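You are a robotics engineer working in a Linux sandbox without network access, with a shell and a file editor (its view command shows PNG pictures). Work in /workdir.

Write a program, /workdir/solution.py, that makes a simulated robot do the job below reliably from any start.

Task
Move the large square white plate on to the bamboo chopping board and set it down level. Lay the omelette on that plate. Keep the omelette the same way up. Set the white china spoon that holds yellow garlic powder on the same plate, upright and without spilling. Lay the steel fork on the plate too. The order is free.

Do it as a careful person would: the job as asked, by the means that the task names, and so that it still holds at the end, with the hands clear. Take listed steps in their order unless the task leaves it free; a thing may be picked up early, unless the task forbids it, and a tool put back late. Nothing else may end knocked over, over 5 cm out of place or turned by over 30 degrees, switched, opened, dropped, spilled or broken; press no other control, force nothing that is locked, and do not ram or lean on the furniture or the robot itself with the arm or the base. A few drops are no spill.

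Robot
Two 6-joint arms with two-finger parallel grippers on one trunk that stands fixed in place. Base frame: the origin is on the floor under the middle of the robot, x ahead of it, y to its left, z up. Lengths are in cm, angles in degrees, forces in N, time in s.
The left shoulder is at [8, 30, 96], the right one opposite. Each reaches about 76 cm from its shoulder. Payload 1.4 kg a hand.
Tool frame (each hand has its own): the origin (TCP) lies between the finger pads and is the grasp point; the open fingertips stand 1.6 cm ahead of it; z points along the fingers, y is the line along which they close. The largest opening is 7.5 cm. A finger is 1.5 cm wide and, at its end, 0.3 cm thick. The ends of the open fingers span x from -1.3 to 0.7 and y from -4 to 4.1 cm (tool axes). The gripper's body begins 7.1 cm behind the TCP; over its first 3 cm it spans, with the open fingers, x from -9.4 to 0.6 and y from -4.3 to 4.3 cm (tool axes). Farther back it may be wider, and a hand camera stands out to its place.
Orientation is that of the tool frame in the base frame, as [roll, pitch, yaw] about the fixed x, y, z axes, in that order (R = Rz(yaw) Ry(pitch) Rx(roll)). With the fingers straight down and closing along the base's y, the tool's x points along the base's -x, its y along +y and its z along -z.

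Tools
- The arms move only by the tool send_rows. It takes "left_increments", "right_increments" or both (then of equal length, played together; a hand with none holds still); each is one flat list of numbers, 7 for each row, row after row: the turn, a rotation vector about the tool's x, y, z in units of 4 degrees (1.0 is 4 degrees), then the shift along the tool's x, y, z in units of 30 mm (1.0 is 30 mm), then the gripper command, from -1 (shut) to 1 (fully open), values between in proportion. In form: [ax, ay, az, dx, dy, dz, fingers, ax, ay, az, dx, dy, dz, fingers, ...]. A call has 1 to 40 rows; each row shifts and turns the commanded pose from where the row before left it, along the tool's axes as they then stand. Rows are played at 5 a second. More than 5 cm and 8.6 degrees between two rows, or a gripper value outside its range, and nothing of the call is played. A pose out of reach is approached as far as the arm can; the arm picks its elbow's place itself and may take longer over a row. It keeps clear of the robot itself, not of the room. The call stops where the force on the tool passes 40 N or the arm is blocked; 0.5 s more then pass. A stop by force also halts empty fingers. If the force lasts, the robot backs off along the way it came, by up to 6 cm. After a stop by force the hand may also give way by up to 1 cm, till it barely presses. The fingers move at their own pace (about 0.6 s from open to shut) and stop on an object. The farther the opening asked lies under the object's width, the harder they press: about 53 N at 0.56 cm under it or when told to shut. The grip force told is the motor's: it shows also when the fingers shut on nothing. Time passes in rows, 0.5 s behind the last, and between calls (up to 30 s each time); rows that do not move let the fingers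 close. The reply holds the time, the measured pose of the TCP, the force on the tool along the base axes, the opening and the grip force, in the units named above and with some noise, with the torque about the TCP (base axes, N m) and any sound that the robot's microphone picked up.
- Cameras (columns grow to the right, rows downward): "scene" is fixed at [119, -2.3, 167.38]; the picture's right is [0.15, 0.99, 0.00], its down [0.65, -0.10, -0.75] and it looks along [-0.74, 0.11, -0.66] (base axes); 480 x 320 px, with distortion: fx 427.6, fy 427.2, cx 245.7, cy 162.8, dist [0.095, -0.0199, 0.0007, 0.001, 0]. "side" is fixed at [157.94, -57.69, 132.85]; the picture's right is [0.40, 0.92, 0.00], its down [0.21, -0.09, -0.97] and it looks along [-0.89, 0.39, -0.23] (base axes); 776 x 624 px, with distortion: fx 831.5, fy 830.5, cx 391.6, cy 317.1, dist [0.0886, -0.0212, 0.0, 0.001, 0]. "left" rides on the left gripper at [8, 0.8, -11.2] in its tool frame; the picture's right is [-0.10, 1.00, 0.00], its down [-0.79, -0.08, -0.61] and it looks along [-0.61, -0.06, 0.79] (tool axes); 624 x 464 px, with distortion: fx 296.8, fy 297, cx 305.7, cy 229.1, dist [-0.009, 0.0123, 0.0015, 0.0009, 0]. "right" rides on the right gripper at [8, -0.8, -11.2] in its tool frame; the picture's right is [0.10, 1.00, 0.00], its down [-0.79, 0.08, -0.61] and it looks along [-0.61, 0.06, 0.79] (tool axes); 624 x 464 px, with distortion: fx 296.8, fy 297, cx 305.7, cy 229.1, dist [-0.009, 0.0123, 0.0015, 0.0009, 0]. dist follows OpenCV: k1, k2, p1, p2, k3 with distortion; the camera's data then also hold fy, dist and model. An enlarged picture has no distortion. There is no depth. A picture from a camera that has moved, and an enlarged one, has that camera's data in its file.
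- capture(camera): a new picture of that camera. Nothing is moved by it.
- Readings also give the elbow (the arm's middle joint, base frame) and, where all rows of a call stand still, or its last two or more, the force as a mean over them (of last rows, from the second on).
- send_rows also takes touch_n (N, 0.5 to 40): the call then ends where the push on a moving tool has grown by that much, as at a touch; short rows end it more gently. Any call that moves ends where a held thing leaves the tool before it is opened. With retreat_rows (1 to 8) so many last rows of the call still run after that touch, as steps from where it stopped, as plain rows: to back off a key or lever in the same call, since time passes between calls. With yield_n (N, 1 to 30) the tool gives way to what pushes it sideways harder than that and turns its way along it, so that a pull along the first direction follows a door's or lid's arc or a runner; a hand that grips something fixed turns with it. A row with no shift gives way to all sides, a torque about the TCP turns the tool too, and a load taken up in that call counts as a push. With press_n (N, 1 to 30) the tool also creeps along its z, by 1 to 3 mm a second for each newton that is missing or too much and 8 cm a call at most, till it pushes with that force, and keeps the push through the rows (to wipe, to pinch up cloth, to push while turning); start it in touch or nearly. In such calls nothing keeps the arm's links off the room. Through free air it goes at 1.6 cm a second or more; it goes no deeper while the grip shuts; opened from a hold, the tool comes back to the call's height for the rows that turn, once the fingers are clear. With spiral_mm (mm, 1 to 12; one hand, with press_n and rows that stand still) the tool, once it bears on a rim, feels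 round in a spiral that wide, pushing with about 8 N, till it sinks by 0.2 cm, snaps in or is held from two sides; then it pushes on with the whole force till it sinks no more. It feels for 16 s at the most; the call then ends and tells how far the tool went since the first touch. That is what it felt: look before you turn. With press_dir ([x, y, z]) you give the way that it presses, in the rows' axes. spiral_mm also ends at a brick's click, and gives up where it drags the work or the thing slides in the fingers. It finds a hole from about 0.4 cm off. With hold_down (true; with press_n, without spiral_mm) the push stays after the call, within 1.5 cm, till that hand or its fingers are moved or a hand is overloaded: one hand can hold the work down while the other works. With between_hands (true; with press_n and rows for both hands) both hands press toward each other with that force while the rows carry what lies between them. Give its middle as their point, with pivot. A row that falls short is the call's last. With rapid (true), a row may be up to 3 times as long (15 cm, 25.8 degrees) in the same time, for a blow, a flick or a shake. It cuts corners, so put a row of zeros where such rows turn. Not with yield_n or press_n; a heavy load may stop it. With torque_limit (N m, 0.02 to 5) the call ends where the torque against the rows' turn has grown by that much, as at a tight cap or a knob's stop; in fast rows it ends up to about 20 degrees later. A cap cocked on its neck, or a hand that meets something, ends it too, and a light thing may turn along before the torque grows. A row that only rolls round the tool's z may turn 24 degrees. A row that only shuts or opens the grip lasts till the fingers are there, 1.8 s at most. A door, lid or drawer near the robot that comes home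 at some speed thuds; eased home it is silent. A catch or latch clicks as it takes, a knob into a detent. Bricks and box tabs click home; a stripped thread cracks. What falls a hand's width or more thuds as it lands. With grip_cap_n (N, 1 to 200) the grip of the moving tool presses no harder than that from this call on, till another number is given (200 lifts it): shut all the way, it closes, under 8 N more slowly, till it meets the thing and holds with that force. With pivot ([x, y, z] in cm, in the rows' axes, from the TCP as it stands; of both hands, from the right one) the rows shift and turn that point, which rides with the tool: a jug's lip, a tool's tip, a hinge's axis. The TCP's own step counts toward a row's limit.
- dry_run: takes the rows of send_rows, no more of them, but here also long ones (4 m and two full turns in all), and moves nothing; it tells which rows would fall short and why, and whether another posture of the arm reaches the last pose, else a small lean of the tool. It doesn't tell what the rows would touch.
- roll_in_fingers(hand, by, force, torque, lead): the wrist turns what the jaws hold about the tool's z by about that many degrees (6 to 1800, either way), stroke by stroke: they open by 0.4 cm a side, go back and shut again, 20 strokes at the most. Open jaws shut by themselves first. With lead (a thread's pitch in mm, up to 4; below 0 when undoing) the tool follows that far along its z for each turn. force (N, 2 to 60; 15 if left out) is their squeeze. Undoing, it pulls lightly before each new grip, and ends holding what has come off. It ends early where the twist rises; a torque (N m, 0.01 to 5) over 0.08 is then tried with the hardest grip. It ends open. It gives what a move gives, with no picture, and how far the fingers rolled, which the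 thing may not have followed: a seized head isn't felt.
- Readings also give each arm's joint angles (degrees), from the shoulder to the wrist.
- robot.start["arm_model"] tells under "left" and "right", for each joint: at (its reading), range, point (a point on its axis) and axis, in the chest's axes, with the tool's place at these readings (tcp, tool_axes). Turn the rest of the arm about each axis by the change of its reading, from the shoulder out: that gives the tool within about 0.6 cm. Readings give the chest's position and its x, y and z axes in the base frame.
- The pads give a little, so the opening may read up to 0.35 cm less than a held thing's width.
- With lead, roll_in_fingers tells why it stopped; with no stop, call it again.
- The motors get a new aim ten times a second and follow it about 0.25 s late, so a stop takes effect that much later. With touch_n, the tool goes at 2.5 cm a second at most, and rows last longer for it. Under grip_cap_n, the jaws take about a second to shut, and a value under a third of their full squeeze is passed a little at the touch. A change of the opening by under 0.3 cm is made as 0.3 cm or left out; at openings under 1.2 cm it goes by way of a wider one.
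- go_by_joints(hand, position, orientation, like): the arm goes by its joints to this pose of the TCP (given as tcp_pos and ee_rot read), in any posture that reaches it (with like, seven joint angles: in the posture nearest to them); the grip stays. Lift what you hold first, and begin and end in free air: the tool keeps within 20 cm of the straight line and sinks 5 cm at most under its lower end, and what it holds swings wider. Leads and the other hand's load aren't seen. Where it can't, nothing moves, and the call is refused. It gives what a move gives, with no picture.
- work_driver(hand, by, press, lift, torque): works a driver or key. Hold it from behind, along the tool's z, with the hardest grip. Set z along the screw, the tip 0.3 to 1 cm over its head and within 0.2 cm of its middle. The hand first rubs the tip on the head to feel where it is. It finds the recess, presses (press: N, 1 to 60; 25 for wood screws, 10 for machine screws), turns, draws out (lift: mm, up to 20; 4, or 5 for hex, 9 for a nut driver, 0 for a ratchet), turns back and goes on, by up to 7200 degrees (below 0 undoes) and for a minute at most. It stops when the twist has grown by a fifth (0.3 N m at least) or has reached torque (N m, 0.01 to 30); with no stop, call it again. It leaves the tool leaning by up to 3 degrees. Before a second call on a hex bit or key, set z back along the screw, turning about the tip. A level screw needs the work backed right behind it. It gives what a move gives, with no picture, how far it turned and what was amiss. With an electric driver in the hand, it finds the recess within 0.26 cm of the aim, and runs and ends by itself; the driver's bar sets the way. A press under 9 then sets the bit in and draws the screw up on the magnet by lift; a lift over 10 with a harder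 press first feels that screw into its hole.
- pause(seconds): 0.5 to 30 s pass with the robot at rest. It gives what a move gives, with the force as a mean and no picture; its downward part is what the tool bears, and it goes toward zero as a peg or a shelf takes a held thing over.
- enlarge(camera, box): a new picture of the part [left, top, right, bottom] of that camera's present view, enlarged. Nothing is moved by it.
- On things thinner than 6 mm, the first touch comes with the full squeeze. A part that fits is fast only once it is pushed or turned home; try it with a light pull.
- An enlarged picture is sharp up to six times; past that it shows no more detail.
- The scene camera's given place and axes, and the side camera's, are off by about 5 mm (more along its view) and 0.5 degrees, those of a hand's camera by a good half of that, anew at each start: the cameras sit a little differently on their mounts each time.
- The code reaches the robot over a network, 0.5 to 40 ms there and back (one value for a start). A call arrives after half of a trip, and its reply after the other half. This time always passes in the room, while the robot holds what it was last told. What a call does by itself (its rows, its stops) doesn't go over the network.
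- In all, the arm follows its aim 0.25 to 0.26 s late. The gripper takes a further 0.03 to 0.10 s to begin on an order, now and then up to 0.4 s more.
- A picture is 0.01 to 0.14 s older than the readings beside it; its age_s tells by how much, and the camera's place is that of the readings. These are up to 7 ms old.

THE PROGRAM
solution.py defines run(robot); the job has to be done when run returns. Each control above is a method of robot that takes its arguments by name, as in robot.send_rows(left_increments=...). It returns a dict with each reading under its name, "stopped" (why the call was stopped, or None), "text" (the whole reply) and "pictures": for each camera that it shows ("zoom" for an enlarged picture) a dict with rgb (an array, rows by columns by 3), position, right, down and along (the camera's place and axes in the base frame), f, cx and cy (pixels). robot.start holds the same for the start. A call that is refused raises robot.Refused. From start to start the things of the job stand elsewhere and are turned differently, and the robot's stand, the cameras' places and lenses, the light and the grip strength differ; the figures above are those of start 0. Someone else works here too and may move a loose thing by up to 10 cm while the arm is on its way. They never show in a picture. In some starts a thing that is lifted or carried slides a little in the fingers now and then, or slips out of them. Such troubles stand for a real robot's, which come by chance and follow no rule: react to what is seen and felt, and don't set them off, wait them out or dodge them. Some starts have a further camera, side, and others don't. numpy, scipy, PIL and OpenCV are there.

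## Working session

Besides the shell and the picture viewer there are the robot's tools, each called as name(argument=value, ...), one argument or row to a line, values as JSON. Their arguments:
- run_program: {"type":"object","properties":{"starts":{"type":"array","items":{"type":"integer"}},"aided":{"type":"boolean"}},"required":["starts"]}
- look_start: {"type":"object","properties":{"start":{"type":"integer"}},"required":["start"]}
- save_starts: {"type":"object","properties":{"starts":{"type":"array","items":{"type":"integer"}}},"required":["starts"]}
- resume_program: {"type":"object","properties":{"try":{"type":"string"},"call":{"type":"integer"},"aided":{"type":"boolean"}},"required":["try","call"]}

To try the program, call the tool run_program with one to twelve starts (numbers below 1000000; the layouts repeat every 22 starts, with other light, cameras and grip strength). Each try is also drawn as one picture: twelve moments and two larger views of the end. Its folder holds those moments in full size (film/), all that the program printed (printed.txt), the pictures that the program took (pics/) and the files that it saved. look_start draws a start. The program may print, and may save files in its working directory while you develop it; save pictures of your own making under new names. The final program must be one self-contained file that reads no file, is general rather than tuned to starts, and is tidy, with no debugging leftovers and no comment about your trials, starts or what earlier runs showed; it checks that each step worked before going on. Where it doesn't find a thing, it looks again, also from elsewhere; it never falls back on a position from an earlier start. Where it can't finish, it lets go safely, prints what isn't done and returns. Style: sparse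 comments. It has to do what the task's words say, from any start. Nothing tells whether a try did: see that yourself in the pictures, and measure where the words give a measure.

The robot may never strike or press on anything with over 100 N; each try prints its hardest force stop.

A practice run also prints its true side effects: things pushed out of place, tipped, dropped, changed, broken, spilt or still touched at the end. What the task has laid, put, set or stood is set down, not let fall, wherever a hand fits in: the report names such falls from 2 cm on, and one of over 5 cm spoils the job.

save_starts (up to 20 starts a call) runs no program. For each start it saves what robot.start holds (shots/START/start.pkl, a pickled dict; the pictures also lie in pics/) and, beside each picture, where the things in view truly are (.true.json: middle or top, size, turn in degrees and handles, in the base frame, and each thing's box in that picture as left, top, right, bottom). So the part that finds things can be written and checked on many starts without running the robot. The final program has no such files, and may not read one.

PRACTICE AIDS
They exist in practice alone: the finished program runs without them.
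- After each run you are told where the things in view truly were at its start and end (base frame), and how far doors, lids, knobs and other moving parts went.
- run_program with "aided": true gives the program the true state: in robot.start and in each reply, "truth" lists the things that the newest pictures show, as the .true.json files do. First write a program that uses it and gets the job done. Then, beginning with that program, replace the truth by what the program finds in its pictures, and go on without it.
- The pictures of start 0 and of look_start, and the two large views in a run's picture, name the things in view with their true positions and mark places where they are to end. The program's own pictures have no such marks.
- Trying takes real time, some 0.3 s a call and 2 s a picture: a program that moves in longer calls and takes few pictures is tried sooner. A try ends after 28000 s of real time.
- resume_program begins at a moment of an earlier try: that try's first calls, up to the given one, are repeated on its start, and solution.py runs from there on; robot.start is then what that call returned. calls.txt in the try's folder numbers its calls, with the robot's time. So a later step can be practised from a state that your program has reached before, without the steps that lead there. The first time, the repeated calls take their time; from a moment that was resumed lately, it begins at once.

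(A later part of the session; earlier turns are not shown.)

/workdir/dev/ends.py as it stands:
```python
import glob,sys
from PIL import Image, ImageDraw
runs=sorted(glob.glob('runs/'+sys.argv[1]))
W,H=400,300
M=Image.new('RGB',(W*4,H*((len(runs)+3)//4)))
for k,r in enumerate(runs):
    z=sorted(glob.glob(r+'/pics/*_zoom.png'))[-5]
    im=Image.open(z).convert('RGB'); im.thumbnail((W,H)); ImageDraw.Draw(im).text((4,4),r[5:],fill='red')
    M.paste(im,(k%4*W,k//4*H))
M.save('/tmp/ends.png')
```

```bash
cd /workdir && python3 dev/ends.py '091_*' && for d in runs/091_* runs/090_*; do echo "$d: printed=[$(cat $d/printed.txt | tr '\n' ' ' | cut -c1-200)] calls=$(wc -l < $d/calls.txt)"; done; cmp solution.py /tmp/final_g.py && echo same; wc solution.py; grep -nE "open\(|pickle|truth|imwrite|\.save\(|np\.load|import " solution.py; grep -n "#" solution.py | head -60
```

```text
runs/091_start192853: printed=[] calls=161
runs/091_start241332: printed=[] calls=161
runs/091_start242220: printed=[] calls=163
runs/091_start288956: printed=[] calls=159
runs/091_start304182: printed=[] calls=165
runs/091_start312869: printed=[] calls=159
runs/091_start419314: printed=[] calls=160
runs/091_start454421: printed=[] calls=164
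runs/091_start4754: printed=[] calls=159
runs/091_start779655: printed=[] calls=158
runs/091_start9873: printed=[] calls=165
runs/090_start105921: printed=[] calls=163
runs/090_start184871: printed=[] calls=159
runs/090_start202272: printed=[] calls=174
runs/090_start232307: printed=[] calls=162
runs/090_start264722: printed=[] calls=162
runs/090_start405164: printed=[] calls=158
runs/090_start563705: printed=[] calls=164
runs/090_start590676: printed=[] calls=161
runs/090_start643559: printed=[] calls=159
runs/090_start892433: printed=[] calls=160
runs/090_start893118: printed=[] calls=161
same
 1574  8521 73553 solution.py
6:import contextlib
7:import itertools
8:from collections import Counter, namedtuple
10:import cv2
11:import numpy as np
12:from scipy import ndimage
13:from scipy.optimize import least_squares
14:from scipy.spatial.transform import Rotation
21:# ---------------------------------------------------------------- geometry
93:# ---------------------------------------------------------------- the arms' build
157:# ---------------------------------------------------------------- the things' shapes
158:# Each has its origin on what it stands on, and x along its length.
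281:# A mark is (x, y, z, what is to be seen there, weight); the weights' sizes add up to one.
282:# Vetoes are marks that can only speak against it; plain is the evidence that needs no second look.
321:# ---------------------------------------------------------------- seeing
607:# ---------------------------------------------------------------- one arm
609:SAG = np.array([0.0, 0.06, -0.06, 0.39, 1.1, 1.1])  # degrees per N m that the motors do not read
610:GIVE = np.array([0.75, 0.75, 0.75, 5.7, 5.7, 5.7])  # and those that they do read
614:# Joint offsets, shift and tilt of the mount, shift and turn of the camera.
825:# ---------------------------------------------------------------- what stands where
902:# ---------------------------------------------------------------- choosing holds and places
904:# Where along it and how askew a thing may be taken, its height and width there, how much deeper to go after a miss,
905:# the fingers' opening before and on it, their force, how far its ends droop, its place on the plate, and how far
906:# from the middle it may end.
913:SINKING, TIPPING = 0.6, 0.4  # a thing that slides in the fingers: how far it sinks, and how much more per cm from them
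915:RIM_GAPE, RIM_RISE = 3.0, 0.3  # while sliding on; the rise keeps the lower finger off the scale
919:# The hold is the tool's pose in the thing's frame, the place the thing's pose at the end.
1102:# ---------------------------------------------------------------- the job
1107:SCENE_SPREAD = np.repeat([0.7, 0.5, 3.0], 3)  # shift and turn of the scene camera, and the board's pose
1127:    # ------------------------------------------------------------ getting about
1152:        if np.greater(apart(arm.aim, arm.reading), (0.8, 2.0)).any():  # a stop has left the aim out of step
1155:    # ------------------------------------------------------------ looking
1303:    # ------------------------------------------------------------ taking hold and letting go
1353:    # ------------------------------------------------------------ the plate
1433:    # ------------------------------------------------------------ the things
1529:    # ------------------------------------------------------------ all in turn
```

View /tmp/ends.png

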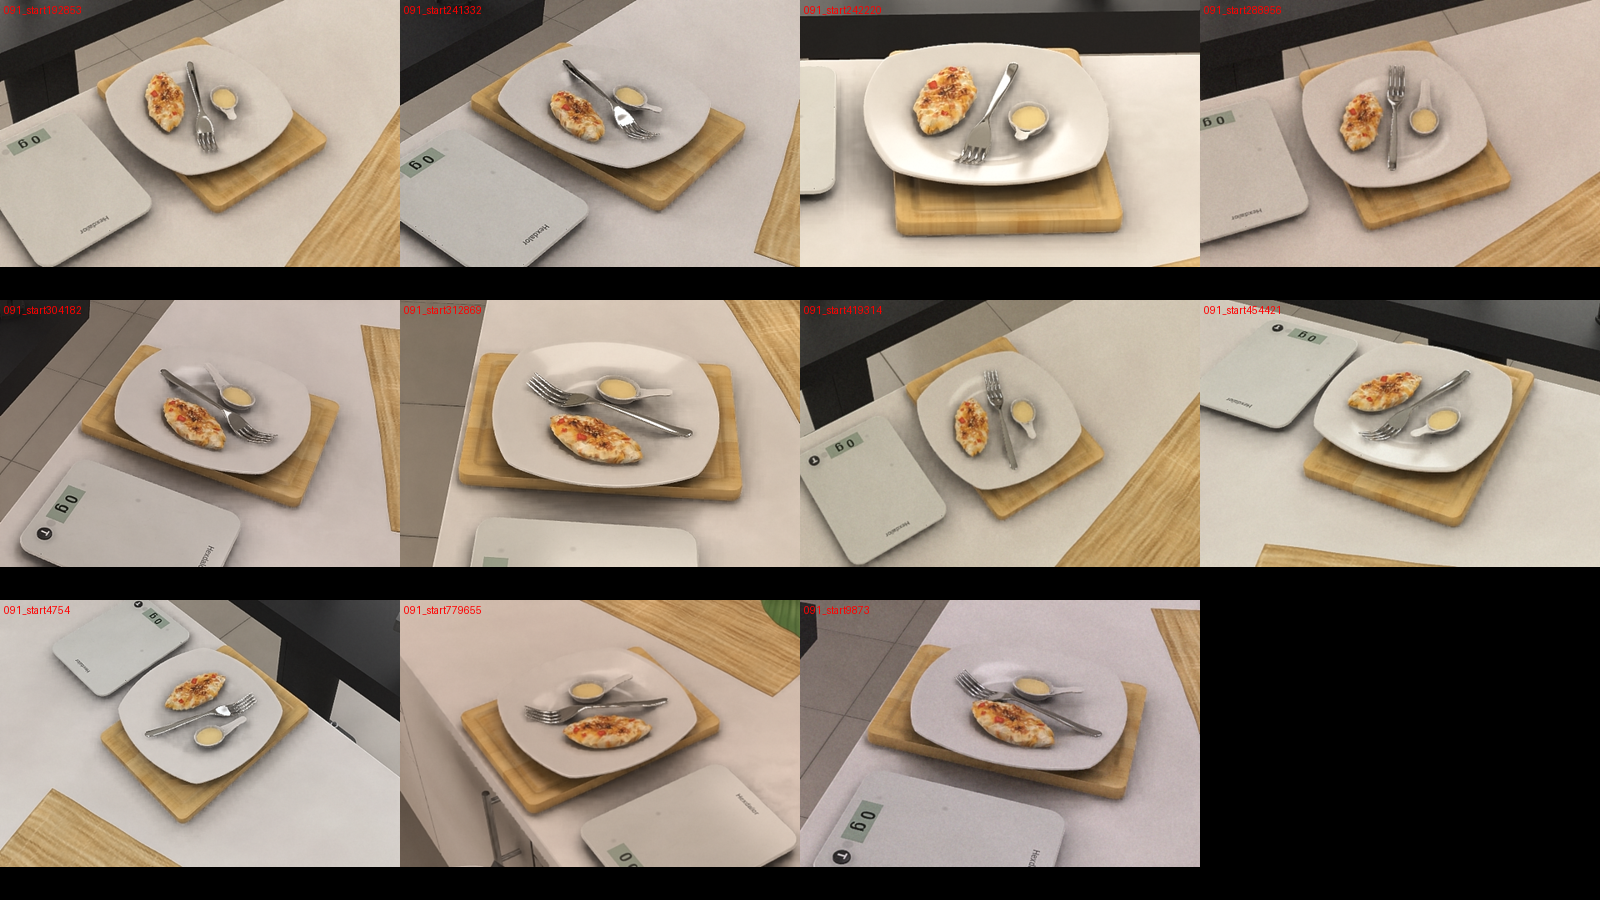

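```bash
cd /workdir && cat dev/hands.py | head -40; head -5 runs/091_start9873/calls.txt | cut -c1-220; for d in runs/090_* runs/091_*; do echo "$(basename $d) left=$(ls $d/pics/*left.png 2>/dev/null | wc -l) right=$(ls $d/pics/*right.png 2>/dev/null | wc -l) scene=$(ls $d/pics/*scene.png 2>/dev/null| wc -l) zoom=$(ls $d/pics/*zoom.png 2>/dev/null| wc -l)"; done
```

```text
# hands.py RUNDIR... : the left hand's pictures after calibration
import glob,sys
from PIL import Image, ImageDraw
W,H,N=178,132,9
rows=[]
for r in sys.argv[1:]:
    fs=sorted(glob.glob(f'/workdir/runs/{r}/pics/*_left.png'))[7:]
    rows+=[fs[k:k+N] for k in range(0,len(fs),N)]
M=Image.new('RGB',(W*N,H*len(rows)))
for j,row in enumerate(rows):
    for k,f in enumerate(row):
        im=Image.open(f).convert('RGB'); im.thumbnail((W,H)); ImageDraw.Draw(im).text((4,4),f.split('/')[-3][9:]+' '+f.split('/')[-1][:3],fill='red')
        M.paste(im,(k*W,j*H))
M.save('/tmp/seq.png')
1 2.1 s send_rows
2 2.1 s dry_run
3 4.2 s send_rows
4 6.2 s send_rows
5 6.2 s dry_run
090_start105921 left=19 right=1 scene=1 zoom=46
090_start184871 left=19 right=1 scene=1 zoom=46
090_start202272 left=21 right=1 scene=1 zoom=48
090_start232307 left=19 right=1 scene=1 zoom=46
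090_start264722 left=19 right=1 scene=1 zoom=46
090_start405164 left=19 right=1 scene=1 zoom=46
090_start563705 left=19 right=1 scene=1 zoom=50
090_start590676 left=19 right=1 scene=1 zoom=46
090_start643559 left=19 right=1 scene=1 zoom=46
090_start892433 left=19 right=1 scene=1 zoom=46
090_start893118 left=19 right=1 scene=1 zoom=46
091_start192853 left=19 right=1 scene=1 zoom=46
091_start241332 left=19 right=1 scene=1 zoom=46
091_start242220 left=20 right=1 scene=1 zoom=47
091_start288956 left=19 right=1 scene=1 zoom=46
091_start304182 left=20 right=1 scene=1 zoom=47
091_start312869 left=19 right=1 scene=1 zoom=46
091_start419314 left=19 right=1 scene=1 zoom=46
091_start454421 left=20 right=1 scene=1 zoom=46
091_start4754 left=19 right=1 scene=1 zoom=46
091_start779655 left=19 right=1 scene=1 zoom=46
091_start9873 left=20 right=1 scene=1 zoom=47
```

```bash
cd /workdir && python3 dev/hands.py 090_start563705 091_start242220 091_start304182 091_start454421 091_start9873; sed -n 1433,1574p solution.py
```

```text
    # ------------------------------------------------------------ the things

    def close_in(self, name):
        """Brings the hand over the thing, until a fresh look agrees with the plan."""
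        arm = self.left
        if arm.gap < FULL_OPENING:
            arm.grip(FULL_OPENING)
        for _ in range(5):
            plan = laying_plan(self.room, arm, name)
            if plan is None:
                raise Trouble(f"there is no safe way to take the {name}")
            self.travel(arm, hover(self.room[name] @ plan.hold))
            views = [self.hand_view(), self.zoom(*self.around(name, 20))]
            moves = [self.locate(name, views, self.around(name, 12))]
            for other in sorted(set(GRIPS) & set(self.room) - {name}):
                if apart(self.room[other], self.room[name])[0] < 18 and not self.room.is_laid(other):
                    with contextlib.suppress(Lost):
                        moves.append((self.locate(other, views, self.around(other, 11), 0.2)[0] / 2, 0))
            if (np.array(moves) < (1.2, 10)).all():
                return plan
        raise Lost(f"the {name} does not stay in place")

    def look_at_hold(self, views):
        """Notes how the thing now sits in the fingers."""
        arm, name = self.at_work
        self.check_hold()
        thing = arm.pose @ self.hold.inverse()
        seen, evidence = find(SHAPES[name], views, [level(thing.p[2])], thing.p[:2] - 3, thing.p[:2] + 3, thing)
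        swing = wrap(seen.yaw - thing.yaw, SHAPES[name].period)
        if evidence > 0.12 and abs(swing) < 50 and not GRIPS[name].droop:
            self.hold = Pose(seen.p, rot("z", swing) @ thing.R).inverse() @ arm.pose

    def aim(self, name, hold):
        """The hand's pose on the thing; it keeps its present turn if the joints allow no other."""
        arm, thing = self.left, self.room[name]
        if arm.room(thing @ hold) < 2.5:
            thing = Pose(thing.p, arm.pose.R @ hold.R.T)
        return thing @ hold

    def pick_up(self, name):
        arm, grip = self.left, GRIPS[name]
        plan = self.close_in(name)
        arm.grip(plan.opening)
        arm.glide(backed(self.aim(name, plan.hold), 0, 2.8))
        self.at_work = arm, name
        views = [self.hand_view(), self.zoom_on(name)]
        if np.greater(self.locate(name, views, self.around(name, 12)), (1.5, 12)).any():
            raise Lost(f"the {name} has been moved")
        close, evidence = refine(SHAPES[name], views[:1], plane(self.room[name]), self.room[name])
        if evidence > 0.15:
            self.room[name] = close
        self.dropped.discard(name)
        arm.lower(backed(self.aim(name, plan.hold), 0, -grip.deeper * min(self.misses[name], 2)))
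        arm.grip(grip.shut, grip.force, rest=7)
        self.check_hold()
        self.hold = self.room[name].inverse() @ arm.pose
        self.look_at_hold([self.hand_view(), self.zoom_on(name)])
        del self.room[name]
        return plan.place

    def carry(self, place):
        """Takes what is held to over that place, no higher than need be."""
        arm, name = self.at_work
        shape, thing = SHAPES[name], arm.pose @ self.hold.inverse()
        feet = shape.feet - GRIPS[name].droop * (0.3 + 0.7 * np.abs(shape.feet[:, :1]) / shape.size) * UP
        tipped = shape.feet - (SINKING + TIPPING * np.abs(shape.feet[:, :1] - self.hold.carry(PINCH)[0])) * UP
        way = self.room.way_across(np.vstack([feet, self.hold.carry(hand_points(arm.opening))]), tipped,
                                   flat_pose(*thing.p, thing.yaw), place)
        arm.glide(way.pick(0) @ self.hold, 0.7)
        if (arm.pose @ self.hold.inverse()).p[2] < way.p[0, 2] - 0.4:
            arm.settle(way.pick(0) @ self.hold, tries=1)
        self.check_hold()
        arm.trace([way.pick(k) @ self.hold for k in range(1, len(way.p))])

    def lay(self, name):
        arm, place = self.left, self.pick_up(name)

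        def best(otherwise):
            merit, place = best_place(self.room, arm, name, self.hold)
            return place if np.isfinite(merit) else otherwise

        for _ in range(2):
            place = best(place)
            self.carry(place)
            views = [self.hand_view(), self.zoom_on("plate", 8)]
            if not self.plate_has_moved(views, 1.5):
                break
        else:
            raise Lost("the plate does not stay in place")
        self.look_at_hold(views)
        height = (arm.pose @ self.hold.inverse()).p[2] - place.p[2]
        arm.glide(backed(place @ self.hold, 0, height), 0.7)
        arm.lower(place @ self.hold)
        self.room[name] = place
        self.release()

    # ------------------------------------------------------------ all in turn

    def undone(self):
        return [name for name in STEPS if not self.room.is_laid(name)]

    def next_thing(self):
        """The first that is easy to take, or else the easiest; also what has fallen on to the plate."""
        merits, undone = {}, self.undone()
        for name in (set(undone) | self.dropped) & set(self.room) & set(GRIPS):
            plan = laying_plan(self.room, self.left, name)
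            if plan and (name in undone or plan.merit > -3 and self.misses[name] < 3):
                merits[name] = -(self.misses[name] // 3), min(plan.merit + 3, 0)
        if undone and not merits:
            raise Lost(f"the {undone[0]} is not to be found, or cannot be taken")
        return max((name for name in GRIPS if name in merits), key=merits.get, default=None)

    def step(self):
        """Looks, does the next thing that is needed, and tells whether nothing was."""
        if self.at_work:
            self.let_go()
        if not self.left.calibrated:
            self.survey()
            self.calibrate(self.left)
        self.look_round()
        if "plate" in self.undone() and self.see_to_plate():
            return False
        name = self.next_thing()
        if name:
            self.lay(name)
        return name is None


def run(robot):
    job, trouble = Job(robot), "out of tries"
    for _ in range(TRIES):
        try:
            if job.step():
                return
        except (Trouble, robot.Refused) as error:
            trouble = error
    with contextlib.suppress(Trouble, robot.Refused):
        if job.at_work:
            job.let_go()
        for arm in job.arms.values():
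            job.park(arm)
    print("Not done:", "; ".join(STEPS[name] for name in job.undone()), f"({trouble})")
```

View /tmp/seq.png

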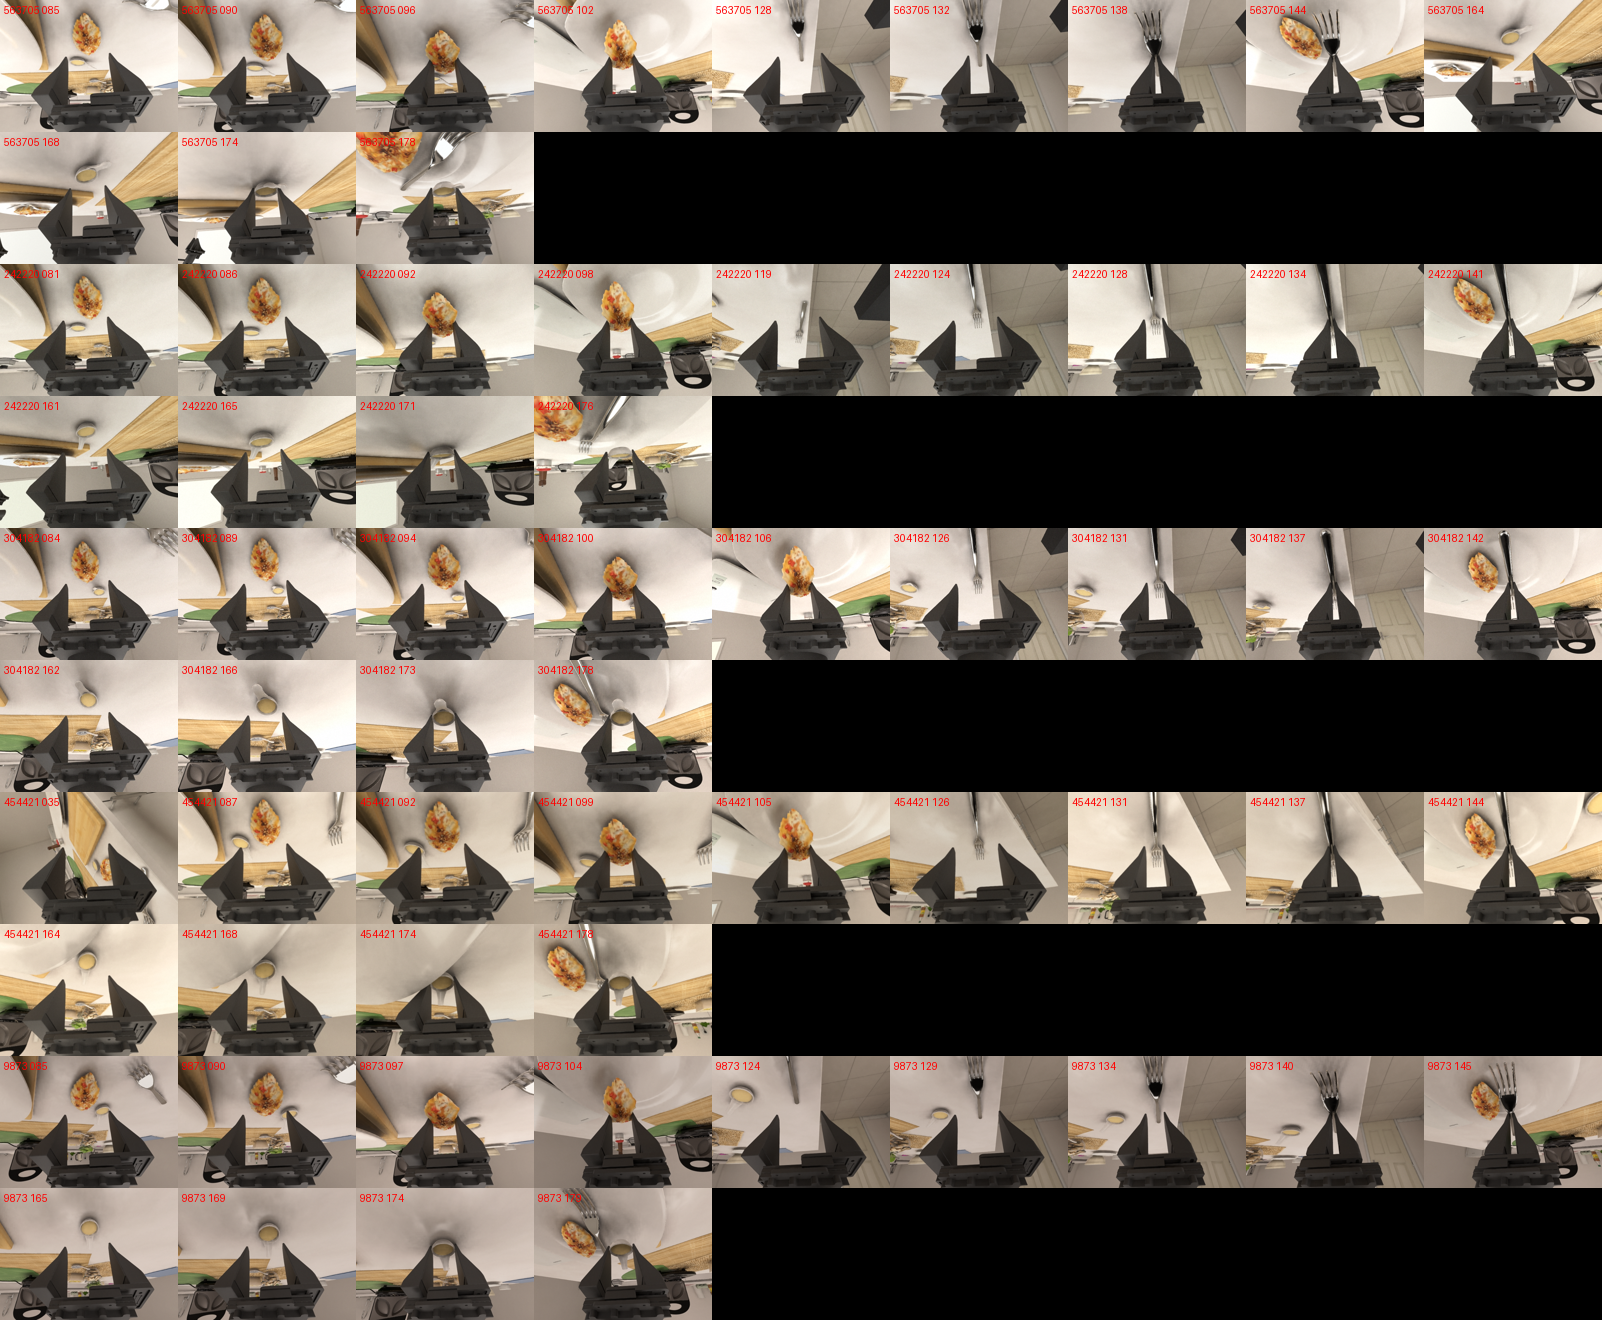

